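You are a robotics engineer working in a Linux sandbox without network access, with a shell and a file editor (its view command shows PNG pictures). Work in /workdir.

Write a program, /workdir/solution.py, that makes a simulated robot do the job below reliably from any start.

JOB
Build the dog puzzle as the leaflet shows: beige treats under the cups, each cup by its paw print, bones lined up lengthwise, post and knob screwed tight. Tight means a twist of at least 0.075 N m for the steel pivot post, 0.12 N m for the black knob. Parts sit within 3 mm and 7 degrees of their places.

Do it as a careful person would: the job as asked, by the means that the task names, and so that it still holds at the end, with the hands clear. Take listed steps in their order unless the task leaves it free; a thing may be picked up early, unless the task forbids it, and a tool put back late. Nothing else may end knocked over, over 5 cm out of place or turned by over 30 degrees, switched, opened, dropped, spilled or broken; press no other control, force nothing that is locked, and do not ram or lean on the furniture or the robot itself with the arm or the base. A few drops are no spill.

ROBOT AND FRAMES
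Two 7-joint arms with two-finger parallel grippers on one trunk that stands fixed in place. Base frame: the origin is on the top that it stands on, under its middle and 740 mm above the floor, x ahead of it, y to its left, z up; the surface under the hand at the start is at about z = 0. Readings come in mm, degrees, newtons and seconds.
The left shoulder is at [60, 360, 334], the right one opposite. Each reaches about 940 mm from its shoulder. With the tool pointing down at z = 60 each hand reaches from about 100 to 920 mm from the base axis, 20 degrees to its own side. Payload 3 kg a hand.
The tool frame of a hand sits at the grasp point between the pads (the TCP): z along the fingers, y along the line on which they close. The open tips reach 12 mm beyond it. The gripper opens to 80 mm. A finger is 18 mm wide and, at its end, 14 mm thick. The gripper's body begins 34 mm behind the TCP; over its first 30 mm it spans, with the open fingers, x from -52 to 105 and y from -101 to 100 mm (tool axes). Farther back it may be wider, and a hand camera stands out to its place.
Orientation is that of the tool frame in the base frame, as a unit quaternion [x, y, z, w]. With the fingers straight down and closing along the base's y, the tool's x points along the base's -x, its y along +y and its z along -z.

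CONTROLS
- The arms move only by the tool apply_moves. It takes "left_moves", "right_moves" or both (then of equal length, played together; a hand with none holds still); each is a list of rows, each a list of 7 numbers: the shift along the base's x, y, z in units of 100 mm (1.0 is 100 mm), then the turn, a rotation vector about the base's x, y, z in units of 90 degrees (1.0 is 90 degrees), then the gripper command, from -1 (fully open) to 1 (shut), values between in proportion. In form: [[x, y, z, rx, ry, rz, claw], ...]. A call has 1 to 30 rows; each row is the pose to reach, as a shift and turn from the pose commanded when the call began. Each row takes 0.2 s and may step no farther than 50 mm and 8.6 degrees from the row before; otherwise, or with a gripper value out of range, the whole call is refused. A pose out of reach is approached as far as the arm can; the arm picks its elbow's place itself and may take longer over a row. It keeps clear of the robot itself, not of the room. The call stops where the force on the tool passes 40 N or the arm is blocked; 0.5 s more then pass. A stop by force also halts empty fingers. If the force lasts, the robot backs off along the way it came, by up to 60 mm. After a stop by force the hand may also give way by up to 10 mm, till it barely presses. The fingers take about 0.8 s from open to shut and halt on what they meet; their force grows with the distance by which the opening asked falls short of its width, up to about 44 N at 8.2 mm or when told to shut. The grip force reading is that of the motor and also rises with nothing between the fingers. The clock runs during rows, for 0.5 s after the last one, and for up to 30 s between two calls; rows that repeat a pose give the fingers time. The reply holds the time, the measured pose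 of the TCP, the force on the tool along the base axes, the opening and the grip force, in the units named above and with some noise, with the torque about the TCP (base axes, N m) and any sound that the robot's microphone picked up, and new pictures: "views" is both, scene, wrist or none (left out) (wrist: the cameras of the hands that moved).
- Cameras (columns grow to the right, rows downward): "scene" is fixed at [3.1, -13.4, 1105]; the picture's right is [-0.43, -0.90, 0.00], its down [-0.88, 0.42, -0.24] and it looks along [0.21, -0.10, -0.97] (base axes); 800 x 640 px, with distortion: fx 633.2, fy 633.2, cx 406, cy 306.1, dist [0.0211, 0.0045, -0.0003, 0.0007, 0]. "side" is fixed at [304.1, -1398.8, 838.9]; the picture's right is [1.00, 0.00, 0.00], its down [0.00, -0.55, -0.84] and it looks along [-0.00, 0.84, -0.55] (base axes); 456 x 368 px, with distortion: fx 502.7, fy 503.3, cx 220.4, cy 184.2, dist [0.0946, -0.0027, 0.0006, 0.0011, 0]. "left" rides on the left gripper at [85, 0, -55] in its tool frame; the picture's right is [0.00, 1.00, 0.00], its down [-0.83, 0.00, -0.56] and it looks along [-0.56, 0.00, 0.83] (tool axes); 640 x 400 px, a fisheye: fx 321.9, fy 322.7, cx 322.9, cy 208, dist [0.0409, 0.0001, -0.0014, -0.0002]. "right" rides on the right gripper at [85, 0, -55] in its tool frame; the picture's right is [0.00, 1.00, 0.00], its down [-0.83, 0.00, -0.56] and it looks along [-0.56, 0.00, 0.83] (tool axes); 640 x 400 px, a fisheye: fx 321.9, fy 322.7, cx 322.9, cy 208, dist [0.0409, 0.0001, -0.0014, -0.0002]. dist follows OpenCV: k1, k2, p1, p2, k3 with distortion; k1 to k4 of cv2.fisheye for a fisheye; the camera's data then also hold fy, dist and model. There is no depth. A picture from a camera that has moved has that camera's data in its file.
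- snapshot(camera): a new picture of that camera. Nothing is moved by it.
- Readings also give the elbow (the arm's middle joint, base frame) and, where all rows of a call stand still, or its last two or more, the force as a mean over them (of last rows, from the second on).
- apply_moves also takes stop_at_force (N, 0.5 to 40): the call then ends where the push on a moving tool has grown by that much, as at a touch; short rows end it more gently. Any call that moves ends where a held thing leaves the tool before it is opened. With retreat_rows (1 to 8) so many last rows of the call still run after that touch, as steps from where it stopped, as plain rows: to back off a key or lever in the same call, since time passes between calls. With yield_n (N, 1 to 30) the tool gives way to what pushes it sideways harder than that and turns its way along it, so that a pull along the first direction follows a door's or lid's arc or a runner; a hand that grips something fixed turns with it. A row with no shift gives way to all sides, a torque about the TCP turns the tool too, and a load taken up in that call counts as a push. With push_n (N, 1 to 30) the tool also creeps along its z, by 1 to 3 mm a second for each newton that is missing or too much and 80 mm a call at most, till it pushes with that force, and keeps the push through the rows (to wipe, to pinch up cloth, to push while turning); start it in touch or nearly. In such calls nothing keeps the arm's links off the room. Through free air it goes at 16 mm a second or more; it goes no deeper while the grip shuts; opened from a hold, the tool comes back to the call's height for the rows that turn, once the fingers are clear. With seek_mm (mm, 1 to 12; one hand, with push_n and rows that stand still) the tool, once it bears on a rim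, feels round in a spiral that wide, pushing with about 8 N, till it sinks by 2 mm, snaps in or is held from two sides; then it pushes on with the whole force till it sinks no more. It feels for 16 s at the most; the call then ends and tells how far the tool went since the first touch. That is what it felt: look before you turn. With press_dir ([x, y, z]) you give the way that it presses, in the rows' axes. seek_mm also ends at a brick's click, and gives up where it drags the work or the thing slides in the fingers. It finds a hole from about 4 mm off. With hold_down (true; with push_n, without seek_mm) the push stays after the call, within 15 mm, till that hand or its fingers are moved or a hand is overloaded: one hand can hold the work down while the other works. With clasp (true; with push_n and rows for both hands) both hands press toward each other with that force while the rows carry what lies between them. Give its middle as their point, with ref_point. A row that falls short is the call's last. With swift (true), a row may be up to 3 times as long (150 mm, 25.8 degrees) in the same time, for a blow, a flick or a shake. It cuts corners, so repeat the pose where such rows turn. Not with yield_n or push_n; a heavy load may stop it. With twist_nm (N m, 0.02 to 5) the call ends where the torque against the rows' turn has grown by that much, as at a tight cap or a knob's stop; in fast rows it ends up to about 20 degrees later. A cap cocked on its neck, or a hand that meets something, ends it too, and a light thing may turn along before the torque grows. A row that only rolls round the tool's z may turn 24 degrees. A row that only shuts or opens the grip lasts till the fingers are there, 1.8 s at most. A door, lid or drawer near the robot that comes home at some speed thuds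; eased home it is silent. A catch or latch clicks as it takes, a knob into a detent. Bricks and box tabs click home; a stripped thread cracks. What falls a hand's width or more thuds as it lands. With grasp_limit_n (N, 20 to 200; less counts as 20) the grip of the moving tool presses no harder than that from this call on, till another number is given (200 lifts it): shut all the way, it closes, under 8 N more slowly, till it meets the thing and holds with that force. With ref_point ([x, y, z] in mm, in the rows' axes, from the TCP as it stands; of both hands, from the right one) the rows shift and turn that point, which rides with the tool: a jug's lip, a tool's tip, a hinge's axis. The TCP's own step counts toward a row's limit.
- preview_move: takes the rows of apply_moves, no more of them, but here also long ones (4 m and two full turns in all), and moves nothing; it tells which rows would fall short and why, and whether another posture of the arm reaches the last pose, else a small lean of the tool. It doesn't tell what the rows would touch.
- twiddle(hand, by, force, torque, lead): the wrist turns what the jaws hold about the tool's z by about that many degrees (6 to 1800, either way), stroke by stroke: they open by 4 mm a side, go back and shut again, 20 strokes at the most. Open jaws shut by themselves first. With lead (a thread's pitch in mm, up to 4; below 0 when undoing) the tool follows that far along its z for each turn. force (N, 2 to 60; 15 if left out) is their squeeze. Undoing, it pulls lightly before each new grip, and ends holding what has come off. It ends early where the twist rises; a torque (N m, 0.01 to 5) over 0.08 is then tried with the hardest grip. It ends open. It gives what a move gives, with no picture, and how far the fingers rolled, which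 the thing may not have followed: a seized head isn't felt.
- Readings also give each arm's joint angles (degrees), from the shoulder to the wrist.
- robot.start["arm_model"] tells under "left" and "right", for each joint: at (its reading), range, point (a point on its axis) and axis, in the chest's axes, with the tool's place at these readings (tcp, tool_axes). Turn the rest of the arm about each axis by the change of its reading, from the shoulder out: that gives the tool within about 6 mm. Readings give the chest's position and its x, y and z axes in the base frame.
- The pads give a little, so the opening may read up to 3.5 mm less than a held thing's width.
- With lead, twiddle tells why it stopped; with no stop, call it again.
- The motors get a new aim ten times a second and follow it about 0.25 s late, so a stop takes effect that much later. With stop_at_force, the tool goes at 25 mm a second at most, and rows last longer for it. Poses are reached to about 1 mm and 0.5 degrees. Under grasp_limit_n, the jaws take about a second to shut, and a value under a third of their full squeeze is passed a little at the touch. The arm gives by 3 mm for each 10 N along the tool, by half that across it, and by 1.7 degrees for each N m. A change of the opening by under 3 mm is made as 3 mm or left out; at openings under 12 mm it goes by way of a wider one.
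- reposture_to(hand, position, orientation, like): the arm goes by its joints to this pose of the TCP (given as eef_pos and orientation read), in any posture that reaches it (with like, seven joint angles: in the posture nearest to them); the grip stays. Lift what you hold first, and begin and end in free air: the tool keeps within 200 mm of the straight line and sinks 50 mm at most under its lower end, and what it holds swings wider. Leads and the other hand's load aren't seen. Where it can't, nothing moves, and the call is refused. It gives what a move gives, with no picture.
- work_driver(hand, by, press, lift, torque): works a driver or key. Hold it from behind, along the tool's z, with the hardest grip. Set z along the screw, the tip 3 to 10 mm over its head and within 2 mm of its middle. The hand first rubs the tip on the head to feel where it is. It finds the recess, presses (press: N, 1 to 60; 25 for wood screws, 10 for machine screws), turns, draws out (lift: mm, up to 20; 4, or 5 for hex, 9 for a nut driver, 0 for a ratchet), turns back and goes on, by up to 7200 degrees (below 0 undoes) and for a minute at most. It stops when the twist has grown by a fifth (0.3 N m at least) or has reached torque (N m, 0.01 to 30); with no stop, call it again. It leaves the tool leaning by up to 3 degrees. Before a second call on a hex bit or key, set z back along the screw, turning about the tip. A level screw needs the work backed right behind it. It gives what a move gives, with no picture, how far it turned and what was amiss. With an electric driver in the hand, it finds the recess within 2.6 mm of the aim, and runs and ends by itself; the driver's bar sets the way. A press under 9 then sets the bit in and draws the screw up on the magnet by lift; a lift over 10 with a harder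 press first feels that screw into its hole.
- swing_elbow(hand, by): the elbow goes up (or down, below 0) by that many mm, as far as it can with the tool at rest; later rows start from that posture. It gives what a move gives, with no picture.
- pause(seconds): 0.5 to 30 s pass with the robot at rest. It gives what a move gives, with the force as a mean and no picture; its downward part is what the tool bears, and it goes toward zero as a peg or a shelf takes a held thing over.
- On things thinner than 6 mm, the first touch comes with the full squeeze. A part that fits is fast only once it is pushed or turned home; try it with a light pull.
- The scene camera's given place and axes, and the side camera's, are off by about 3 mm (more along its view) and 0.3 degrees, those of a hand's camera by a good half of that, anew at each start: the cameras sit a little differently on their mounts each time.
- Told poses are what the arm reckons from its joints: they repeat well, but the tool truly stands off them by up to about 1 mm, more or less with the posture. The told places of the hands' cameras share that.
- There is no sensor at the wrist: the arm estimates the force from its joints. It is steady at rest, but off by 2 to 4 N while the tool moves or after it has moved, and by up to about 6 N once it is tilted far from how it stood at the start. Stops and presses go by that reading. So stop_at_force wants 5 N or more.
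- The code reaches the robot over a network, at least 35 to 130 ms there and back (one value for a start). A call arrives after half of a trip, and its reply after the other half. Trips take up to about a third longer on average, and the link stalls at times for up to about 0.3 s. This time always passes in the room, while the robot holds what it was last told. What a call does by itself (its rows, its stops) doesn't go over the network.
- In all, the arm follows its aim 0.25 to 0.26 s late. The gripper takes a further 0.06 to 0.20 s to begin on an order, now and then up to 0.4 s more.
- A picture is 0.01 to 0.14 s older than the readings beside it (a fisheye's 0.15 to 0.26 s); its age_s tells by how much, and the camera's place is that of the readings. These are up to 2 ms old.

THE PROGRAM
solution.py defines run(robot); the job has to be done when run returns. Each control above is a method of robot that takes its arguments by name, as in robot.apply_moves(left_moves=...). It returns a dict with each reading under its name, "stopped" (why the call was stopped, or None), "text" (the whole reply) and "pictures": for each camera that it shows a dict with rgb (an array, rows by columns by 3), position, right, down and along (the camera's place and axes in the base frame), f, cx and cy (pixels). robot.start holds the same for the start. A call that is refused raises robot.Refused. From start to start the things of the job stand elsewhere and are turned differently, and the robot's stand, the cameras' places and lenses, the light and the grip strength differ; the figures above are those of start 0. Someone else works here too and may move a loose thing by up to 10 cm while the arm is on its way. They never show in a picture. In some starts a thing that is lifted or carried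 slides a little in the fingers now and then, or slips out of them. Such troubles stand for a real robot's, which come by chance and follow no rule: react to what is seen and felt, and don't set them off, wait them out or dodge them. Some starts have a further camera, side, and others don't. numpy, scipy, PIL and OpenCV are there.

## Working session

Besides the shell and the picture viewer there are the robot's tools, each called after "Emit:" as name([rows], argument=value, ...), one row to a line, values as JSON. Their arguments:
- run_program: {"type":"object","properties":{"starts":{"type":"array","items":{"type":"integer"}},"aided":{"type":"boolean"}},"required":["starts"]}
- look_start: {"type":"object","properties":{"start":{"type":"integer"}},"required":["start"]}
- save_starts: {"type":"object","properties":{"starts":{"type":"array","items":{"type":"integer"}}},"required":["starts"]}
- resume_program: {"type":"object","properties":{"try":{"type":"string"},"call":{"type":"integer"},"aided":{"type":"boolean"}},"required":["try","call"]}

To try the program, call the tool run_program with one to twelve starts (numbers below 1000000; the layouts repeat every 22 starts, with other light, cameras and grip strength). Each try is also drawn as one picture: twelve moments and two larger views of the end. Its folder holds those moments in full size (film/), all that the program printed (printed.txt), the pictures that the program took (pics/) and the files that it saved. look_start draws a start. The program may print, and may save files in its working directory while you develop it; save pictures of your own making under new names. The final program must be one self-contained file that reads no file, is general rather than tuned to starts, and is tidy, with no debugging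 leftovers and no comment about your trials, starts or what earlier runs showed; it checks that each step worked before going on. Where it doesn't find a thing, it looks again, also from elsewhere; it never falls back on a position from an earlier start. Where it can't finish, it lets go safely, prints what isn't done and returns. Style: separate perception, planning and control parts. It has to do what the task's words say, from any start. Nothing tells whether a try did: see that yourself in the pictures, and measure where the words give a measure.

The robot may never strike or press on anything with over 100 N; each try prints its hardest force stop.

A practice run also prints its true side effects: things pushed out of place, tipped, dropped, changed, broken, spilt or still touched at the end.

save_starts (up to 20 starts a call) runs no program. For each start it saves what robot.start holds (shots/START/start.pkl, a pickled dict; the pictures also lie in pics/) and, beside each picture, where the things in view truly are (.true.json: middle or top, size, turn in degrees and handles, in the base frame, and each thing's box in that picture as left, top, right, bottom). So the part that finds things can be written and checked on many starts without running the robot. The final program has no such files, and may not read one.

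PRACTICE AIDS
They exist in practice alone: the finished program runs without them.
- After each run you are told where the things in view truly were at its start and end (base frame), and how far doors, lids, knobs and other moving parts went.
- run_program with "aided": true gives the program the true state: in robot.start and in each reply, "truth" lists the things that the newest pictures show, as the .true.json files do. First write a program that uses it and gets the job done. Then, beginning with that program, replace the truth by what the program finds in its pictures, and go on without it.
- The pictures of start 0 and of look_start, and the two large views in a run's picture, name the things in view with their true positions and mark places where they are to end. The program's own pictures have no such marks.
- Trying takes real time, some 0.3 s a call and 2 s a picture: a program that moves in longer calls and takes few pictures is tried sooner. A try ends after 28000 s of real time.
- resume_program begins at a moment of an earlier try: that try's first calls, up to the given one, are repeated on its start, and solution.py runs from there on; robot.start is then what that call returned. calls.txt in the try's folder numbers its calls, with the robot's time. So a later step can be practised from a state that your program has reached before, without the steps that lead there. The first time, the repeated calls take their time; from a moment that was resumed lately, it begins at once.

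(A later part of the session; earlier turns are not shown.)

```bash
cd /workdir && cat src/b_see.py
```

```text
# =============================================================================
# Perception
# =============================================================================

TABLE_CHROMA = np.array([-0.13, -0.22])     # of the blue table in white light
TABLE_AREA = np.array([(-40.0, -800.0), (740.0, 800.0)])
OPPONENT = np.array([[1 / 3, 1 / 3, 1 / 3], [0.707, -0.707, 0], [0.408, 0.408, -0.816]], np.float32).T
NO_MOUNT_ERROR = np.zeros(6)
FAR = 3000.0


def sample(image, pixels):
    """The image's values at these (column, row) places; 0 outside it."""
    flat = np.asarray(pixels, np.float32).reshape(-1, 2)
    rows = -(-len(flat) // 1024)
    grid = np.resize(flat, (max(rows, 1), 1024, 2))
    values = cv2.remap(image, grid, None, cv2.INTER_LINEAR)
    return values.reshape(-1, *image.shape[2:])[:len(flat)].reshape(*np.shape(pixels)[:-1], *image.shape[2:])


def within(values, limits, softness):
    """1 inside the limits, falling softly to 0 outside them."""
    return np.clip(np.minimum(values - limits[0], limits[1] - values) / softness + 0.5, 0, 1)


def vividness(level):
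    """The share of its saturation that a colour with this pixel level keeps in a picture."""
    return np.maximum(1 - (level / 265) ** 2, 0.33)


class Colours:
    """A picture's hue and saturation, its brightness over that of the table near by, and how like the table each pixel is."""

    def __init__(self, logs, cast, clear):
        vivid = vividness(np.exp(logs[..., 0]))
        chroma = (logs[..., 1:] - cast.astype(np.float32)) / vivid[..., None]
        self.hue = np.degrees(np.arctan2(chroma[..., 1], chroma[..., 0])) % 360
        self.saturation = length(chroma)
        self.table = within(length(chroma - TABLE_CHROMA) * np.sqrt(vivid), (-1, 0.14), 0.06).astype(np.float32) * clear
        self.light = self.over_table(logs[..., 0] - np.log(vivid) / 2)
        warmth = self.over_table(logs[..., 2])
        self.bleached = within(vivid, (-1, 0.5), 0.15) * within(self.light, (0.05, 9), 0.1) * within(warmth, (0.035, 0.5), 0.03)

    def over_table(self, image):
        small = cv2.resize(np.dstack([self.table * image, self.table]), None, fx=0.25, fy=0.25, interpolation=cv2.INTER_AREA)
        sums = (cv2.GaussianBlur(small, (0, 0), 6) + 0.02 * cv2.GaussianBlur(small, (0, 0), 25)
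                + 1e-4 * small.mean((0, 1)) + 1e-8 * np.float32([image.mean() - 0.3, 1]))
        return image - cv2.resize(sums[..., 0] / sums[..., 1], image.shape[::-1])

    def likeness(self, tint):
        """For each pixel, how well it agrees with a tint, from 0 to 1."""
        like = within(self.saturation, (tint.saturation[0] or -1, tint.saturation[1]), 0.08) * within(self.light, tint.light, 0.25)
        like = like * within(self.hue, tint.hue, 8) if tint.hue != (0, 360) else like
        return (np.maximum(like, self.bleached) * (1 - self.table) if tint.pale else like).astype(np.float32)


class View:
    """One picture: its lens, its colours, and how far each pixel sees before a known thing is in the way."""

    def __init__(self, picture, mount=NO_MOUNT_ERROR, cast=None):
        self.told = np.eye(4)
        self.told[:3, :3] = Rotation.from_matrix(
            np.array([picture["right"], picture["down"], picture["along"]]).T).as_matrix()
        self.told[:3, 3] = picture["position"]
        self.remount(mount)
        self.focal = np.array([picture["f"], picture.get("fy", picture["f"])])
        self.middle = np.array([picture["cx"], picture["cy"]])
        self.bend = np.asarray(picture.get("dist", np.zeros(5)), float)
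        self.fisheye = picture.get("model") == "fisheye"
        rgb = np.asarray(picture["rgb"], np.float32)
        self.sharp = cv2.GaussianBlur(rgb, (0, 0), 0.7) @ OPPONENT
        self.logs = np.log(cv2.GaussianBlur(rgb, (0, 0), 1.0) + 6) @ OPPONENT
        self.grain = np.median(self.contrast(self.sharp[::4, 2:], self.sharp[::4, :-2]))
        self.clear = np.zeros(rgb.shape[:2], np.float32)
        self.clear[3:-3, 3:-3] = FAR
        self.cast = cast
        self._colours = None

    def remount(self, mount):
        """Correct the camera's told place by a shift and a turn in its own axes."""
        self.mount = np.array(mount, float)
        self.pose = self.told @ frame(mount[:3], mount[3:])
        self.eye = origin(self.pose)

    def project(self, points):
        local = (points - self.eye) @ self.pose[:3, :3]
        radial = length(local[..., :2]) + 1e-9
        if self.fisheye:
            angle = np.arctan2(radial, local[..., 2])
            spread = angle * np.polyval([*self.bend[::-1], 1], angle ** 2)
        else:
            slope = radial / np.maximum(local[..., 2], 1)
            spread = slope * np.polyval([self.bend[1], self.bend[0], 1], np.minimum(slope ** 2, 2))
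        return local[..., :2] * (spread / radial)[..., None] * self.focal + self.middle

    def scale(self, points):
        """Pixels to a millimetre at these points."""
        return self.focal[0] / length(points - self.eye)

    def screen(self, outline, distance):
        mask = cv2.fillConvexPoly(np.zeros(self.clear.shape, np.uint8), cv2.convexHull(np.rint(outline).astype(np.int32)), 1)
        np.minimum(self.clear, distance, out=self.clear, where=mask > 0)

    def cover(self, points):
        """Rule out what lies behind the solid that these points span."""
        ahead = points[(points - self.eye) @ self.pose[:3, 2] > 1]
        if len(ahead) > 2:
            self.screen(self.project(ahead), length(ahead - self.eye).min() - 15)

    def cover_balls(self, middles, radii):
        for middle, radius in zip(middles, radii):
            if (middle - self.eye) @ self.pose[:3, 2] > radius:
                self.screen(circle(1.1 * radius * self.scale(middle) + 2, 16, self.project(middle)),
                            length(middle - self.eye) - radius)

    def without(self, solids):
        """This view with what lies behind these solids ruled out."""
        view = copy.copy(self)
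        view.clear = self.clear.copy()
        for points in solids:
            view.cover(points)
        return view

    def shows(self, points):
        return sample(self.clear, np.rint(self.project(points))) > length(points - self.eye)

    @staticmethod
    def contrast(one, other):
        level = (one[..., 0] + other[..., 0]) / 2
        return length((one - other) * (1, 1.3, 1.3)) / ((level + 20) * vividness(level))

    def find_cast(self):
        """The camera's colour cast, told from the table in the shade, which fills most of a view from high up."""
        spots = lifted(lattice(np.arange(150, 500, 8), np.arange(-400, 400, 8)), 0)
        logs = sample(self.logs, self.project(spots[self.shows(spots)]))
        logs = logs[logs[:, 0] < np.percentile(logs[:, 0], 70)]
        casts = logs[:, 1:] - TABLE_CHROMA * vividness(np.exp(logs[:, :1]))
        return np.median(casts[casts[:, 1] < np.percentile(casts[:, 1], 70)], 0)

    @property
    def colours(self):
        if self._colours is None:
            self._colours = Colours(self.logs, self.cast, self.clear == FAR)
        return self._colours

    def plan(self, image, area, z, cell):
        """The image laid out on a level plane (x down the rows), and where that plane is in sight."""
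        xs, ys = (np.arange(low, high, cell) for low, high in area.T)
        points = lifted(lattice(xs, ys), z).reshape(len(xs), len(ys), 3)
        seen = self.shows(points)
        return sample(image.astype(np.float32), self.project(points)) * seen, seen

    def find_edges(self, lines, reach):
        """Look across each line element for the nearest strong edge: its pixel, normal, offset and strength."""
        pixels = self.project(lines[:, :3])
        normals = unit(self.project(lines[:, :3] + 0.1 * lines[:, 3:]) - pixels)[:, ::-1] * (1, -1)
        span = np.ceil(np.clip(reach * np.median(self.scale(lines[:, :3])), 2, 24))
        steps = np.arange(-span - 1.5, span + 1.6, 0.5)
        strip = sample(self.sharp, pixels[:, None] + steps[:, None] * normals[:, None])
        slope, steps = self.contrast(strip[:, 4:], strip[:, :-4]), steps[2:-2]
        peaks = (slope[:, 1:-1] >= slope[:, :-2]) & (slope[:, 1:-1] >= slope[:, 2:])
        merit = slope[:, 1:-1] * peaks * np.exp(-0.5 * (steps[1:-1] / span) ** 2)
        best = merit.argmax(1) + 1
        before, peak, after = (slope[np.arange(len(lines)), best + k] for k in (-1, 0, 1))
        offsets = steps[best] + np.clip(0.25 * (before - after) / np.minimum(before - 2 * peak + after, -1e-9), -1, 1)
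        return pixels + offsets[:, None] * normals, normals, offsets, merit.max(1) / max(self.grain, 0.012)

    def visible_edges(self, shape, pose):
        """The edges of a shape that this view can show, in the shape's own axes, and their share of all."""
        lines = shape.edges(carry(inverse(pose), self.eye))
        shown = self.shows(carry(pose, lines[:, :3]))
        return lines[shown], shown.mean()


@dataclass
class Fit:
    pose: np.ndarray
    support: float      # the share of the edges in view that the picture bears out
    shown: float        # the share of the edges that is in view


def align(views, shape, guess, slack, reaches=(3, 2, 1, 1), mount_slack=NO_MOUNT_ERROR):
    """Move a shape till its edges lie on those in the pictures.

    The slack says how far off the guess may be, along and about the shape's own
    axes.  With a mount slack, the views' common mounting error is solved for too.
    """
    sigma = np.r_[slack, mount_slack].astype(float)
    loose = np.flatnonzero(sigma)
    state, mounts = np.zeros(12), [view.mount for view in views]

    def settle(values):
        if np.any(mount_slack):
            for view, mount in zip(views, mounts):
                view.remount(mount + values[6:])
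        return guess @ frame(values[:3], values[3:6])

    def misses(values):
        pose = settle(values)
        return np.concatenate([((view.project(carry(pose, points)) - found) * normals).sum(1)
                               for view, points, found, normals in matches])

    for reach in reaches:
        pose, matches, trust = settle(state), [], []
        for view in views:
            lines, _ = view.visible_edges(shape, pose)
            if len(lines) > 5:
                found, normals, _, strength = view.find_edges(placed_lines(pose, lines), reach)
                matches.append((view, lines[:, :3], found, normals))
                trust.append(np.clip((strength - 1.5) / 6, 0, 1))
        if not matches:
            return Fit(guess, 0.0, 0.0)
        for _ in range(4):
            miss = misses(state)
            slopes = np.stack([(misses(state + 0.01 * np.eye(12)[k]) - miss) / 0.01 for k in loose], 1)
            weights = np.concatenate(trust) / (1 + (miss / max(0.6, 0.3 * reach)) ** 2)
            normal = slopes.T @ (slopes * weights[:, None]) + np.diag(sigma[loose] ** -2)
            state[loose] -= np.linalg.solve(normal, slopes.T @ (weights * miss) + state[loose] / sigma[loose] ** 2)
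    return check_fit(views, shape, settle(state))


def check_fit(views, shape, pose):
    """How well the pictures bear out a shape at this pose."""
    agreeing, shares = [np.zeros(0)], []
    for view in views:
        lines, share = view.visible_edges(shape, pose)
        shares.append(share)
        if len(lines) > 5:
            lines = placed_lines(pose, lines)
            _, _, offsets, strength = view.find_edges(lines, 1)
            agreeing.append((strength > 3) & (abs(offsets) < np.maximum(1.0, 0.6 * view.scale(lines[:, :3]))))
    agreeing = np.concatenate(agreeing)
    return Fit(pose, agreeing.sum() / max(len(agreeing), 12), float(np.mean(shares)))


def spot(view, like, kind, area, foot, most):
    """Poses in the area at which a patch of the kind's colour has the kind's outline, the best first."""
    shape = kind.shape
    cell = 1.5 if shape.radius < 40 else 3.0
    area = area + np.array([[-1], [1]]) * (shape.radius + 10)
    like, seen = view.plan(like, area, foot + shape.level, cell)
    stride = int(np.ceil(shape.radius / 12 / cell))
    seeds = np.argwhere(cv2.GaussianBlur(like, (0, 0), 8 / cell)[::stride, ::stride] > 0.15) * stride * cell + area[0]
    layers = np.dstack([like, seen.astype(np.float32)])

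    def merits(guesses):
        turn = np.exp(1j * np.radians(guesses[:, 2:]))
        means = []
        for points in (shape.face, shape.halo):
            spots = turn * (points @ (1, 1j)) + ((guesses[:, :2] - area[0]) @ (1, 1j))[:, None]
            means.append(sample(layers, np.stack([spots.imag, spots.real], -1) / cell).mean(1).T)
        (face, face_seen), (halo, halo_seen) = means
        return face / np.maximum(face_seen, 0.75) - (halo + 0.3 * (1 - halo_seen))

    if not len(seeds):
        return []
    yaws = np.arange(0, shape.period, 10) if shape.period else [0]
    guesses = np.vstack([lifted(seeds, yaw) for yaw in yaws])
    scores = np.concatenate([merits(chunk) for chunk in np.array_split(guesses, 1 + len(guesses) // 2000)])
    nudges = lattice((-1, 0, 1), (-1, 0, 1), (-1, 0, 1) if shape.period else (0,))
    found = []
    while len(found) < most and scores.max() > 0.2:
        best = guesses[scores.argmax()]
        for step in (3, 3, 2, 1, 1):
            trials = best + step * nudges
            best = trials[merits(trials).argmax()]
        found.append(Part(kind, upright((best[0], best[1], foot), best[2]), merits(best[None])[0]))
        scores[scores.argmax()] = 0
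        scores[length(guesses[:, :2] - best[:2]) < 1.5 * shape.radius] = 0
    return found


def match_silhouette(view, like, shape, pose, reach):
    """Slide a convex part over its support till its silhouette covers the like pixels best.  Returns the merit and the pose."""
    rings = view.project(carry(pose, shape.rings))
    middle = carry(pose, shape.height / 2 * UP)
    rim, span = (int(np.clip(size * view.scale(middle), 2, 50)) for size in (5, reach))
    corner = np.floor(rings.min((0, 1))).astype(int) - rim - 2
    size = np.minimum(np.ptp(rings, axis=(0, 1)).astype(int), 400) + 2 * rim + 6
    face = np.zeros(size[::-1], np.uint8)
    for piece in zip(rings, rings[1:]):
        cv2.fillConvexPoly(face, cv2.convexHull(np.rint(8 * (np.vstack(piece) - corner)).astype(np.int32)), 1, shift=3)
    halo = (cv2.distanceTransform(1 - face, cv2.DIST_L2, 3) <= rim + 1) - cv2.dilate(face, np.ones((3, 3)))
    pixels = lattice(*(np.arange(-span, count + span) for count in size[::-1]))[:, ::-1] + corner
    seen = sample(view.clear, pixels) > length(middle - view.eye)
    layers = [layer.reshape(size[::-1] + 2 * span).astype(np.float32) for layer in (sample(like, pixels) * seen, seen)]
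    (inside, inside_seen), (outside, outside_seen) = (
        [cv2.matchTemplate(layer, (mask / mask.sum()).astype(np.float32), cv2.TM_CCORR) for layer in layers] for mask in (face, halo))
    _, merit, _, best = cv2.minMaxLoc(inside / np.maximum(inside_seen, 0.75) - outside - 0.3 * (1 - outside_seen))
    slopes = view.project(middle + np.eye(3)[:2]) - view.project(middle)
    return merit, shifted(pose, (*np.linalg.solve(slopes.T, np.subtract(best, span)), 0))


def hollow(view, part):
    """Whether the middle of a round part's top is clearly darker than the ring round it."""
    middle, ring = (sample(view.logs, view.project(carry(part.pose, lifted(circle(radius), part.kind.shape.height))))
                    for radius in (2.5, 8.7))
    return ring[:, 0].mean() - middle[:, 0].mean() > 0.3


def refine(view, like, part):
    """A rough sighting, bettered by the part's silhouette and then by its edges, and scored by both."""
    kind, shape = part.kind, part.kind.shape
    slack = (5, 5, 2, 0.3, 0.3, 5) if kind is BOARD else (5, 5, 0, 0, 0, 5 if shape.period else 0)
    guesses = [(part.score, part.pose @ upright((0, 0, 0), turn)) for turn in range(0, 360 if shape.period == 360 else 1, 15)]
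    for reach in (45, 15) if kind is BOARD else (10,) if shape.radius < 40 else ():
        guesses = sorted((match_silhouette(view, like, shape, pose, reach) for _, pose in guesses), key=lambda guess: -guess[0])
    fits = [(merit, align([view], shape, pose, slack, (12, 8, 5, 3, 1) if kind is BOARD else (3, 2, 1))) for merit, pose in guesses[:8]]
    merit, fit = max(fits, key=lambda pair: pair[0] * pair[1].support)
    return Part(kind, upright((*origin(fit.pose)[:2], part.pose[2, 3]), yaw_of(fit.pose)), merit * fit.support)


def sight(view, kind, area=TABLE_AREA, foot=0.0):
    """The parts of a kind in this view, found by their colour and borne out by their edges."""
    like = view.colours.likeness(kind.tint)
    parts = [refine(view, like, part) for part in spot(view, like, kind, area, foot, kind.count + (4 if kind.shape.radius < 20 else 1))]
    parts = [part for part in parts if part.score > 0.25
             and (kind.shape.period or kind in CUPS or hollow(view, part) == bool(kind.shape.bore))]
    return sorted(parts, key=lambda part: -part.score)


def around(pose, reach):
    return origin(pose)[:2] + np.array([[-reach], [reach]])


def overlap(part, other):
    """Whether two sightings claim the same place."""
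    return any(a.kind.shape.depth(carry(inverse(a.pose), origin(b.pose))[None])[0] > -5
               for a, b in ((part, other), (other, part)))


def measure_held(view, kind, tool, hold):
    """Where a part is between the fingers.  It may have slid down since it was taken, or swung about the pads."""
    shape = kind.shape
    slack = (0.6, 0.3, 2.5, 0.3, 1.0, 0.5 if shape.period else 0)
    fit = align([view], shape, tool @ hold, slack)
    guesses = [tool @ hold @ frame(-slide * UP) for slide in np.arange(5, min(shape.height - kind.tip_height, 27), 5)]
    guesses += [tool @ frame(turn=(0, swing, 0)) @ hold for swing in (-13, -6, 6, 13)]
    others = [align([view], shape, guess, np.multiply(slack, 1.5)) for guess in guesses if fit.support < 0.68]
    return max([fit, *others], key=lambda other: other.support + 0.12 * (other is fit))


def measure_base(view, shape, pose):
    """Where the board, or a bone on it, is now.  It may have been pushed or turned a little."""
    slack = (3, 3, 1, 0.2, 0.2, 1.5)
    fit = align([view], shape, pose, slack, (5, 3, 2, 1, 1))
    guesses = [upright((0, 0, 0), turn) for turn in (-14, -6, 6, 14)] + [frame(shift) for shift in lifted(circle(8, 6), 0)]
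    others = [align([view], shape, pose @ guess, slack, (5, 3, 2, 1, 1)) for guess in guesses if fit.support < 0.65]
    return max([fit, *others], key=lambda other: other.support + 0.08 * (other is fit))


def calibrate(views, board):
    """Solve for a hand camera's mounting error from views of the board at several turns of the wrist."""
    slack, mount_slack = (5, 5, 0.3, 0.3, 0.3, 3), (2, 2, 3, 0.3, 0.3, 0.3)
    pose = align(views, BARE_BOARD, board, slack, (8, 5, 3), mount_slack).pose
    pose = max((pose, pose @ upright((0, 0, 0), 180)), key=lambda pose: check_fit(views, PRINTED_BOARD, pose).support)
    return align(views, PRINTED_BOARD, pose, slack, (2, 1, 1), mount_slack)


def read_paws(views, board):
    """The cups in the order of the wells, as the colours of the paw prints beside the wells tell."""
    gaps = np.zeros((len(PAWS), len(CUPS)))
    for view, (k, paw) in itertools.product(views, enumerate(PAWS)):
        pad = carry(board, lifted(circle(2.5, 8, paw + PAW_PAD), BOARD_TOP))
        if view.shows(pad).all():
            hue = np.median(sample(view.colours.hue, view.project(pad)))
            gaps[k] += [abs(wrapped(hue - np.mean(cup.tint.hue))) for cup in CUPS]
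    order = min(itertools.permutations(range(len(CUPS))), key=lambda order: gaps[range(len(PAWS)), order].sum())
    return [CUPS[k] for k in order]


def find_surroundings(views, board):
    """The table's extent, and points on the leaflet, which leans back from where the table is lost from sight."""
    cell, area = 5.0, np.array([(150.0, -1000.0), (900.0, 1000.0)])
    xs, ys = (np.arange(low, high, cell) for low, high in area.T)
    table, seen = np.max([view.plan(view.colours.table, area, 0, cell) for view in views], 0)
    bare = cv2.morphologyEx((table > 0.5).astype(np.uint8), cv2.MORPH_OPEN, np.ones((4, 4)))
    far_edge = xs[bare.sum(1) * cell > 200].max(initial=700)
    bare[(seen == 0) & (xs > 450)[:, None]] = 1
    corners = (carry(board, lifted(BARE_BOARD.outline, 0))[:, :2] - area[0]) / cell
    cv2.fillConvexPoly(bare, np.rint(corners[:, ::-1]).astype(np.int32), 1)
    bare = cv2.morphologyEx(bare, cv2.MORPH_CLOSE, np.ones((21, 21))) > 0
    across = np.flatnonzero(bare[xs < 450].mean(0) > 0.5)
    bare[xs < 450] = True
    foot = np.array([(xs[np.argmin(bare[:, k])] - cell, ys[k]) for k in across[3:-3:2] if not bare[xs < 680, k].all()])
    lean = np.tan(np.radians(28))
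    leaflet = [lifted(foot.reshape(-1, 2) + (z * lean, 0), z) for z in np.arange(0, 275, 15)]
    return np.array([(-FAR, ys[across[0]]), (far_edge, ys[across[-1]])]), np.vstack(leaflet)


class World:
    """What is known of the table: the board, the loose parts, the fitted parts and the things round them."""

    def __init__(self, board, table, leaflet):
        self.board = Part(BOARD, board)
        self.table, self.leaflet = table, leaflet
        self.loose, self.fitted = [], []
        self.strays = set()     # the kinds that have been dropped or lost: they may lie toppled, or on the board
        self.post_in_block = True

    def move(self, part, pose):
        """Note where a part of the puzzle is now.  The board takes the fitted parts along; the others can only turn."""
        if part is self.board:
            change = upright((*origin(pose)[:2], 0), yaw_of(pose)) @ inverse(part.pose)
            for other in (part, *self.fitted):
                other.pose = change @ other.pose
        else:
            part.pose = upright(origin(part.pose), yaw_of(pose))

    def standing_posts(self):
        return [Part(POST, raised(part.pose, POST_IN_BLOCK))
                for part in self.loose if part.kind is BLOCK and self.post_in_block]

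    def parts(self):
        return [self.board, *self.fitted, *self.loose, *self.standing_posts()]

    def built(self, kind):
        return next(part for part in (self.board, *self.fitted) if part.kind is kind)

    def best(self, kind):
        """The most convincing loose parts of a kind, as many as there can be."""
        if kind is POST:
            return [Part(POST, raised(block.pose, POST_IN_BLOCK)) for block in self.best(BLOCK)]
        left = kind.count - sum(part.kind is kind for part in self.fitted)
        return sorted((part for part in self.loose if kind in (part.kind, part.kind.standing)), key=lambda part: -part.score)[:left]

    def forget(self, part):
        self.loose = [other for other in self.loose if other is not part]

    def take(self, part):
        self.forget(part)
        self.post_in_block &= part.kind is not POST

    def put_back(self, part):
        if part.kind is POST:
            self.post_in_block = True
        else:
            self.loose.append(part)

    def look_for(self, view, expected):
        """The part that a close view shows for an expected one, or None."""
        for part in self.loose:
            part.score /= 2 if apart(part.pose, expected.pose) < 1 else 1
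        self.observe(view, around(expected.pose, 130))
        self.loose = [part for part in self.loose if part.score > 0.05]
        return min(self.best(expected.kind.standing or expected.kind), key=lambda part: apart(part.pose, expected.pose), default=None)

    def sightings(self, view, area):
        """All that looks like a loose part in an area, the most convincing first."""
        view = view.without([self.leaflet, *(part.skin for part in self.fitted)])
        toppled = [lying for kind in self.strays for lying in TOPPLED.get(kind, [])]
        parts = [part for kind in (*self.strays, *toppled) if kind.tint not in (WOOD, BEIGE.tint)
                 for part in sight(view, kind, area, BOARD_TOP) if overlap(part, self.board)]
        view = view.without([self.board.skin])
        parts += [part for kind in (*LOOSE_KINDS, *toppled) for part in sight(view, kind, area)]
        return sorted(parts, key=lambda part: -part.score)

    def observe(self, view, area=TABLE_AREA):
        """Bring the loose parts in an area up to date with a view."""
        table, seen, past = view.colours.table, [], view
        for part in self.sightings(view, area):
            behind_leaflet = length(self.leaflet[:, :2] - origin(part.pose)[:2]).min(initial=FAR) < 12
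            if past.shows(part.skin).mean() > 0.3 and not behind_leaflet and not any(overlap(part, other) for other in seen):
                seen.append(part)
                past = past.without([part.skin])
        view = view.without([self.leaflet, self.board.skin, *(part.skin for part in self.fitted)])
        for old in list(self.loose):
            face = carry(old.pose, lifted(old.kind.shape.face, old.kind.shape.level))
            rivals = [new for new in seen if overlap(old, new)]
            gone = view.shows(face).mean() > 0.7 and sample(table, view.project(face)).mean() > 0.6
            if gone or any(new.score > (0.6 if new.kind is old.kind else 0.9) * old.score for new in rivals):
                self.forget(old)
            else:
                seen = [new for new in seen if new not in rivals]
        self.loose += seen
```

```bash
cd /workdir && cat src/d_plan.py
```

```text
PITCHES = (0, -8, 8, -16, 16, -24, 24, -31, 29, -38, -45)
FULL_OPENING = 80.0
HOVER = 75.0            # of the hand over its work, when it looks
CLUTTER = 40.0          # a travelling hand keeps clear of this height everywhere, for loose parts may have been moved
PAST_TABLE = np.array([(0, -40), (15, 80)])     # how far the arms may go past the table's edges, where the walls are
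AWKWARD = 100.0         # the cost of a posture with the wrist turned over, which is the last resort
PARKED = {"left": tool_pose((400, 330, 600)), "right": tool_pose((400, -330, 600))}


class Obstacles:
    """What a hand and its arm must keep clear of while the other arm is parked."""

    def __init__(self, world, arms, ignoring=()):
        parts = [part for part in world.parts() if not any(
            part.kind is other.kind and apart(part.pose, other.pose) < 15 for other in ignoring)]
        self.shoulders = shoulders = [arm.kinematics.shoulder for arm in arms]
        things = np.vstack([world.leaflet, *(part.skin for part in parts)])
        self.points = np.vstack([robot_stand(shoulders), things])
        tall, (middles, radii) = things[things[:, 2] > 70][::7], stand_balls(shoulders)
        self.fixed = np.vstack([tall, middles]), np.r_[np.full(len(tall), 10), radii]
        self.parked = {arm: other.kinematics.balls(other.parked_posture) for arm, other in zip(arms, arms[::-1])}
        self.walls = world.table + PAST_TABLE

    def from_walls(self, points):
        return np.minimum(points[..., :2] - self.walls[0], self.walls[1] - points[..., :2]).min(-1)

    def room(self, tools, opening, load=None, station=None, floor=0.0):
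        """The least gap round the hand, and round a load (a part, placed in tool axes), at each of these poses.

        At a station, what lies lower than the finger tips doesn't count against the fingers,
        and what stands on its axis (the post, under a part that goes over it) not at all.
        """
        boxes, points = hand_boxes(opening), self.points
        if station is not None:
            points = points[length(points[:, :2] - origin(station.pose)[:2]) > 8]
        spread = np.vstack([corners(box) * (1, side, 1) for box in boxes[0 if station is None else 2:] for side in (1, -1)])
        if load is not None:
            spread = np.vstack([spread, load.skin])
        gaps = []
        for tool in tools:
            near = points[abs(points - carry(tool, (0, 0, -60))).max(1) < 170]
            gap = box_gaps(carry(inverse(tool), near), boxes)
            if station is not None:
                gap[near[:, 2] < tool[2, 3] - tip_drop(pitch_of(tool)) - 0.5, :2] = np.inf
            if load is not None:
                gap = np.c_[gap, box_gaps(carry(inverse(tool @ load.pose), near), load.kind.shape.box[None])]
            outer = carry(tool, spread)
            gaps.append(min(gap.min(initial=60), outer[:, 2].min() - floor, self.from_walls(outer).min()))
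        return np.array(gaps)

    def arm_room(self, arm, postures):
        """For each posture, the least gap between the arm and the other arm or the room."""
        middles, radii = arm.kinematics.balls(postures)
        lower = Kinematics.LOWER_ARM
        gaps = [(np.minimum(self.from_walls(middles), middles[..., 2] - 45) - radii)[:, lower].min(1)]
        for link, (others, other_radii) in ((lower, self.fixed), (slice(None), self.parked[arm])):
            distances = length(middles[:, link, None] - np.expand_dims(others, -3))
            gaps.append((distances - radii[link, None] - other_radii).min((1, 2)))
        return np.min(gaps, 0)


def shortage(value, wanted, least):
    """A cost that grows from 0 at the wanted value to 10 at the least one, and forbids what is below."""
    return np.where(value < least, np.inf, 10 * np.clip((wanted - value) / (wanted - least), 0, 1) ** 2)


@dataclass(frozen=True)
class Grip:
    """How the hand takes a part.  The closing fingers bring it to their middle and square it up."""
    width: float            # between the pads
    pitch: float
    offset: float = 0.0     # of the TCP from the part's middle, along the pads
    side: float = 0.0       # and across them
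    skew: float = 0.0
    tip: float = 0.0        # the change of pitch on the way, which stands a toppled part up

    @property
    def closed(self):
        return Grip(self.width, self.pitch + self.tip, 0 if self.tip else self.offset)

    @property
    def cost(self):
        return min(abs(self.offset), 6) + abs(self.side) / 2 + abs(wrapped(self.skew, 180)) / 2 + bool(self.tip) * abs(90 - abs(self.tip))


def list_grips(kind, rough=False):
    """The grips for a kind of part.  Rough ones will do where it is only shifted on the table."""
    width = kind.grip_width
    if kind.standing:
        turns = [*itertools.product((29, 16, 0), (-45, -55, -65)), *itertools.product((-45, -31), (29, 38))]
        return [Grip(width, start, kind.shape.handle, skew=180 * (end > start), tip=end - start) for start, end in turns if rough]
    grips = [Grip(width, pitch) for pitch in PITCHES]
    if kind.shape.period and rough:
        grips += [Grip(LOBE_WIDTH, pitch, offset) for pitch in (*PITCHES, -52, -59) for offset in (-LOBE, LOBE)]
        grips += [Grip(width, pitch, skew=skew) for pitch in PITCHES for skew in (-22, 22)]
    elif not kind.shape.period and kind is not POST:
        side = (FULL_OPENING - 2 * kind.shape.radius) / 2 - 3.5
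        grips += [Grip(width, pitch, offset, way * side) for pitch in (13, 20, 25, 29) for offset, way in ((-6, 0), (-9, -1), (-9, 1))]
    return grips


def centred(kind, hold):
    """Where a part ends up between the pads once they have closed on it, with its x square to them."""
    axis, across = unit(hold[:3, 2] * (1, 0, 1)), (0, np.copysign(1, hold[1, 1]), 0)
    middle = carry(hold, (kind.tip_height + 12) * UP) * (1, 0, 1)
    pose = frame(middle - (kind.tip_height + 12) * axis)
    pose[:3, :3] = np.stack([np.cross(across, axis), across, axis], 1)
    return pose


@dataclass
class Stance:
    """A pose of the tool at its work, and the arm's posture over it."""
    cost: float
    tool: np.ndarray
    posture: np.ndarray


@dataclass
class Station:
    """Where a part is to be taken or set down, told by the part's pose there."""
    kind: Kind
    pose: np.ndarray
    gap: float = 7.0        # between the part and each open finger

    def opening(self, grip):
        return FULL_OPENING if grip.side or grip.skew % 180 else grip.width + 2 * self.gap

    def tools(self, grip):
        """The poses in which the tool can hold the part here."""
        yaws = np.arange(0, 360, self.kind.shape.period or (5 if grip.offset else 15))
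        aside = np.exp(1j * np.radians(yaws)) * complex(grip.offset, grip.side)
        height = max(self.kind.tip_height + tip_drop(grip.pitch), back_drop(grip.pitch) + 6)
        places = lifted(np.c_[aside.real, aside.imag], height)
        return self.pose @ tool_poses(places, yaws + grip.skew, grip.pitch)

    def stances(self, arm, grip, obstacles):
        """The stances that the arm can take here with this grip, the cheapest first."""
        tools, kinematics = self.tools(grip), arm.kinematics
        load = carry(inverse(tools[0]) @ self.pose, self.kind.shape.skin)
        if box_gaps(load, hand_boxes(self.opening(grip))[0 if grip.skew else 2:]).min() < 3:
            return []
        cramps = 2 * shortage(obstacles.room(tools, self.opening(grip), station=self), 15, 2.5)
        tools, cramps = tools[cramps < np.inf], cramps[cramps < np.inf]
        if not len(tools):
            return []
        near_base = min(length(origin(self.pose)[:2] - shoulder[:2]) for shoulder in obstacles.shoulders) < 330
        branches = BRANCHES if near_base else BRANCHES[:1]
        goals = np.tile(tools, (len(branches), 1, 1))
        low = kinematics.solve(goals, np.repeat(branches, len(tools), 0))
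        high = kinematics.follow(low, raised(goals, HOVER))
        costs = np.tile(cramps, len(branches)) + abs(low[:, 2]) / 14 + (abs(high[:, 4]) > 110) * AWKWARD + shortage(np.minimum(
            kinematics.leeway(low, goals), kinematics.leeway(high, raised(goals, HOVER))), 15, 3)
        open_ = costs < np.inf
        if open_.any():
            costs[open_] += shortage(np.minimum(*(obstacles.arm_room(arm, part[open_]) for part in (low, high))), 25, 2)
        best = costs.reshape(len(branches), -1).argmin(0) * len(tools) + np.arange(len(tools))
        return sorted((Stance(costs[k], goals[k], high[k]) for k in best if costs[k] < np.inf), key=lambda stance: stance.cost)


@dataclass
class Transfer:
    """A way for one arm to bring a part from one station to another."""
    cost: float
    arm: "Arm"
    grip: Grip
    pick: Stance
    place: Stance


def list_transfers(arms, source, target, obstacles, grips):
    """Yields the transfers between two stations that reach and obstacles allow, the cheapest first."""
    lean_cost = 0.8 if source.kind in (POST, KNOB) else 0.25
    choices = [(lean_cost * abs(grip.pitch) + grip.cost + 2 * arm.parked, arm, grip)
               for arm in arms for grip in grips]
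    waiting = []
    for base, arm, grip in sorted(choices, key=lambda choice: choice[0]):
        while waiting and waiting[0].cost <= base:
            yield waiting.pop(0)
        picks = source.stances(arm, grip, obstacles)
        places = target.stances(arm, grip.closed, obstacles) if picks else []
        for pick in picks if places else []:
            ends = [Transfer(base + pick.cost + place.cost + travel_cost(arm.joints, pick.posture, place.posture),
                             arm, grip, pick, place) for place in places]
            waiting += sorted(ends, key=lambda transfer: transfer.cost)[::3 if len(ends) > 4 else 1][:3]
        waiting.sort(key=lambda transfer: transfer.cost)
    yield from waiting


def travel_cost(*postures):
    return abs(np.diff(postures, axis=0)).max(1).sum() / 80


def screwing_cost(posture):
    """Screwing wants the last joint in the middle of its range, and the elbow neither folded up nor swung aside."""
    return abs(posture[6] + 45) / 12 + max(posture[3] - 155, 0) * 1.5 + abs(posture[2]) / 10


def retreats(arm, posture, shoulders):
    """Postures on the way from this one up and into the open: (the distance gone, the postures passed)."""
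    kinematics = arm.kinematics
    tool = kinematics.chain(posture[None])[0][0]
    from_base = min(((origin(tool) - shoulder) * (1, 1, 0) for shoulder in shoulders), key=length)
    to_middle = np.array([380, np.clip(tool[1, 3], -150, 150), tool[2, 3]]) - origin(tool)
    way_out = unit(from_base if length(from_base) < 280 else to_middle)
    yield 0, []
    for rise, pull in ((50, 0), (40, 70), (110, 0), (100, 130), (60, 200), (200, 100)):
        goal = shifted(tool, rise * UP + pull * way_out)[None]
        via = kinematics.follow(posture[None], goal, 12)
        if kinematics.leeway(via, goal)[0] > 1:
            yield rise + pull, [via[0]]
    for back, unfold in ((5, 12), (12, 25), (0, 35), (25, 15)):
        via = posture - (0, back, 0, unfold, 0, 0, 0)
        if via[3] > 40:
            yield 30 + length(origin(kinematics.chain(via[None])[0][0]) - origin(tool)), [via]


def plan_route(arm, start, goal, obstacles, opening, load=None, detour=0):
    """Postures to pass, each along a straight line in the joints, from one posture to another.  None if no way is clear.

    With a detour, the way leaves and nears its ends from at least that far off.
    """
    def gaps(postures):
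        tools = arm.kinematics.chain(postures)[0]
        return np.c_[obstacles.room(tools, opening, load, floor=CLUTTER), obstacles.arm_room(arm, postures)]

    def clear(one, other):
        key = one.tobytes(), other.tobytes()
        if key not in known:
            postures = np.linspace(one, other, 3 + int(length((other - one) * (1, 1, 1, 1, 0.5, 0.5, 0.25)) / 2.5))
            nearness = np.stack([np.exp(-abs(postures - end).max(1, keepdims=True) / 40) for end in (start, goal)])
            wanted = np.maximum(usual - (nearness * lacks[:, None]).max(0), np.minimum(at_ends.min(0), 4) - 2)
            known[key] = all((gaps(postures[k::4]) > wanted[k::4]).all() for k in range(3, -1, -1) if k < len(postures))
        return known[key]

    known, usual, at_ends = {}, np.array([25, 8]), gaps(np.array([start, goal]))
    lacks = np.maximum(usual + 3 - at_ends, 0) * 1.3
    detours = itertools.product(*([way for way in retreats(arm, end, obstacles.shoulders) if way[0] >= detour] for end in (start, goal)))
    for (_, outward), (_, inward) in sorted(detours, key=lambda pair: pair[0][0] + pair[1][0]):
        route = [start, *outward, *inward, goal]
        if all(clear(one, other) for one, other in zip(route, route[1:])):
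            return route[1:]
    return None


def gentle_legs(kinematics, start, end):
    """A straight move of the joints, cut into legs on which the tool neither strays nor sags much."""
    places = origin(kinematics.chain(np.linspace(start, end, 9))[0])
    stray = length(places - np.linspace(places[0], places[-1], 9)).max()
    if stray < 110 and min(places[0, 2], places[-1, 2]) - places[:, 2].min() < 25:
        return [end]
    middle = (start + end) / 2
    return gentle_legs(kinematics, start, middle) + gentle_legs(kinematics, middle, end)


@dataclass
class Errand:
    """The next thing to do: take this part to this station."""
    part: Part
    transfer: Transfer
    station: Station
    staging: bool = False       # whether it is only set down there, to be taken anew
    quarry: Part = None         # a treat at that station, to be slid out from there under the cup that is taken
    path: list = None           # the cup's poses for that


def scoops(place, outward):
    """Ways for a cup to get over a treat beside an arm's base: the cup's poses, and the side to which it can slide on.

    Where the rim has no room behind the treat, the cup comes in askew and its low side draws the treat off the base.
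    """
    yield [upright(place + out * outward + z * UP) for out, z in ((12, 24), (6.5, 20), (6.5, 2.5))], outward
    for along in (np.cross(UP, outward), np.cross(outward, UP)):
        yield [frame(place + out * outward + ahead * along + z * UP, 20 * np.cross(along, UP))
               for out, ahead, z in ((22, -14, 30), (14, -14, 24), (14, -14, 14), (14, 14, 13), (14, 14, 10))], along


class Planner:
    """Chooses which part is taken next, by which arm, and how."""

    def __init__(self, world, arms):
        self.world, self.arms = world, arms
        self.failed = []        # the arms and tool poses that have been tried in vain

    def obstacles(self, *ignoring):
        return Obstacles(self.world, self.arms, ignoring)

    def from_bases(self, pose):
        """The level offset of a pose from the nearer arm's base."""
        return min(((origin(pose) - arm.kinematics.shoulder) * (1, 1, 0) for arm in self.arms), key=length)

    def way_out(self, part):
        """The level shift that frees a part from under the overhang of an arm's base, so that it can be lifted."""
        offsets = [self.from_bases(frame(point)) for point in carry(part.pose, lifted(part.kind.shape.outline, 0))]
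        nearest = min(offsets, key=length)
        return unit(nearest) * max(0, OVERHANG - length(nearest))

    @staticmethod
    def among(tried, arm, tool):
        return any(owner is arm and max(map(length, motion(other, tool))) < 9 for owner, other in tried)

    def workable(self, source, target, grips, budget, ignoring=(), patience=30, suits=bool):
        """The best transfer within a budget that suits, has clear ways and hasn't failed before, or None."""
        with_part, without_part, tried = self.obstacles(), self.obstacles(source, *ignoring), list(self.failed)
        for transfer in list_transfers(self.arms, source, target, without_part, grips):
            arm, pick, place = transfer.arm, transfer.pick, transfer.place
            if transfer.cost > budget:
                break
            if self.among(tried, arm, pick.tool) or self.among(tried, arm, place.tool) or not suits(transfer):
                continue
            load = Part(source.kind, centred(source.kind, inverse(pick.tool) @ source.pose))
            if not plan_route(arm, arm.joints, pick.posture, with_part, max(arm.width, source.opening(transfer.grip))):
                tried.append((arm, pick.tool))
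            elif plan_route(arm, pick.posture, place.posture, without_part, transfer.grip.width, load):
                return transfer
            patience -= 1
            if not patience:
                break
        return None

    def errand(self, parts, target):
        """The way to get one of these parts to the target or, failing that, to where it is easier to take."""
        parts = sorted(parts, key=lambda part: (-min(230, length(self.from_bases(part.pose))), apart(part.pose, target.pose)))
        for budget, way, part in itertools.product((AWKWARD, np.inf), (self.direct, self.raked, self.staged), parts):
            errand = way(part, target, budget)
            if errand:
                return errand
        raise Setback(f"no arm can take the {target.kind.name} where it lies")

    def direct(self, part, target, budget):
        transfer = self.workable(Station(part.kind, part.pose), target, list_grips(part.kind), budget)
        return transfer and Errand(part, transfer, target)

    def handy(self, kind, pose, target, obstacles):
        """Whether a part that lay here could well be brought to the target."""
        transfers = list_transfers(self.arms, Station(kind, pose), target, obstacles, list_grips(kind)[:len(PITCHES)])
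        return any(transfer.cost < 40 for transfer in itertools.islice(transfers, 1))

    def staged(self, part, target, budget):
        """Set the part down on the way, for another grip or the other arm."""
        source, obstacles = Station(part.kind, part.pose), self.obstacles(part)
        grips = [grip for grip in list_grips(part.kind, True)
                 if any(stance.cost < budget for arm in self.arms for stance in source.stances(arm, grip, obstacles))]
        for station in self.free_stations(Part(target.kind, part.pose), obstacles)[:60:3] if grips and part.kind is not POST else []:
            if self.handy(target.kind, station.pose, target, obstacles):
                transfer = self.workable(source, station, grips, budget, patience=5)
                if transfer:
                    return Errand(part, transfer, station, staging=True)
        return None

    def free_stations(self, part, obstacles):
        """Free places on the table where one arm can set a part down for either arm to take up, the handiest first."""
        shape, board = part.kind.shape, self.world.board.pose
        spots = lattice(np.arange(170, 520, 25), board[1, 3] + np.arange(-550, 451, 25))
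        low = obstacles.points[obstacles.points[:, 2] < 110, :2]
        stations = []
        for spot, yaw in itertools.product(spots, (0, 45, 90, 135) if shape.period else (0,)):
            pose = upright((*spot, 0), yaw)
            outline = carry(pose, lifted(np.vstack([shape.outline[::6], (0, 0)]), 0))[:, :2]
            gap = length(low[abs(low - spot).max(1) < shape.radius + 45, None] - outline).min(initial=45)
            if gap > 22:
                strain = sum(((length(spot - arm.kinematics.shoulder[:2]) - 520) / 120) ** 2 for arm in self.arms)
                stations.append((strain + (45 - gap) / 5 + apart(pose, part.pose) / 300, Station(part.kind, pose, 5.0)))
        return [station for _, station in sorted(stations, key=lambda pair: pair[0])]

    def raked(self, part, target, budget):
        """Slide a treat out of a nook under a cup, which the hand can hold from higher up and farther off."""
        cups = [cup for kind in CUPS for cup in self.world.best(kind) if cup.kind is kind and part.kind.shape is TREAT]
        cups.sort(key=lambda cup: -min(300, length(self.from_bases(cup.pose))))
        grips = [Grip(CUPS[0].grip_width, pitch, offset) for pitch in (0, 16, 24, 30, 36) for offset in (0, -7)]
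        obstacles = self.obstacles(part)

        def clear_path(transfer):
            kinematics, place = transfer.arm.kinematics, transfer.place
            for path in paths:
                tools = np.array(stepped(path[0], [*path, raised(path[-1], HOVER)], 12, 90)) @ inverse(path[0]) @ place.tool
                postures = kinematics.follow(np.tile(place.posture, (len(tools), 1)), tools)
                if kinematics.leeway(postures, tools).min() > 4 and obstacles.room(tools, transfer.grip.width).min() > 2.5:
                    return path
            return None

        for way, side in scoops(origin(part.pose), unit(self.from_bases(part.pose))) if cups else []:
            paths = self.slides(way, side, obstacles)
            for cup in cups if paths else []:
                station = Station(cup.kind, way[0], 0.0)
                transfer = self.workable(Station(cup.kind, cup.pose), station, grips, budget, [part], 10, clear_path)
                if transfer:
                    return Errand(cup, transfer, station, quarry=part, path=clear_path(transfer))
        return None

    def slides(self, way, side, obstacles):
        """The paths on which a cup can slide on from the end of a way into the open, the best first."""
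        low, found = obstacles.points[obstacles.points[:, 2] < 25, :2], []
        for slide in np.vstack([lifted(circle(reach, 18), 0) for reach in (30, 45, 60, 90, 130)]):
            path = [*way, shifted(way[-1], slide)]
            gaps = length(low[:, None] - origin(np.array(stepped(way[0], path, 8, 90)))[:, :2]).min(0) - CUP.radius
            before, after = (length(self.from_bases(pose)) for pose in path[-2:])
            if gaps.min() > 2 and unit(slide) @ side > -0.2 and after - before > 0.4 * length(slide):
                found.append((max(200 - after, 0) + max(25 - gaps[-1], 0) + length(slide) / 5, path))
        return [path for _, path in sorted(found, key=lambda pair: pair[0])]

    def stance(self, arms, station, grip, load=None, extra=lambda stance: 0):
        """The best arm and stance at a station that there is a way to."""
        obstacles = self.obstacles(station)
        choices = [(stance.cost + extra(stance) + 2 * arm.parked + travel_cost(arm.joints, stance.posture), arm, stance)
                   for arm in arms for stance in station.stances(arm, grip, obstacles) if not self.among(self.failed, arm, stance.tool)]
        for _, arm, stance in sorted(choices, key=lambda choice: choice[0])[:12]:
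            if plan_route(arm, arm.joints, stance.posture, obstacles, arm.width, load):
                return arm, stance
        raise Setback(f"no hand can get to the place of the {station.kind.name}")

    def lookouts(self, spot, height):
        """Yields arms and stances for looking down at a spot on the table from this height, the handiest first."""
        found, obstacles = [], self.obstacles()
        for arm, (aside, pitch) in itertools.product(self.arms, ((0, -15), (110, 0))):
            yaws = np.arange(0, 360, 30.0)
            tools = tool_poses(lifted(spot + circle(aside, len(yaws)), height), yaws, pitch)
            postures = arm.kinematics.solve(tools)
            costs = (shortage(arm.kinematics.leeway(postures, tools), 20, 8) + shortage(obstacles.arm_room(arm, postures), 40, 12)
                     + shortage(obstacles.room(tools, FULL_OPENING), 50, 25) + aside / 30 + 4 * arm.parked)
            found += [(arm, Stance(cost + travel_cost(arm.joints, posture), tool, posture))
                      for cost, tool, posture in zip(costs, tools, postures) if cost < np.inf]
        for arm, stance in sorted(found, key=lambda pair: pair[1].cost)[:5]:
            if plan_route(arm, arm.joints, stance.posture, obstacles, arm.width):
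                yield arm, stance
```

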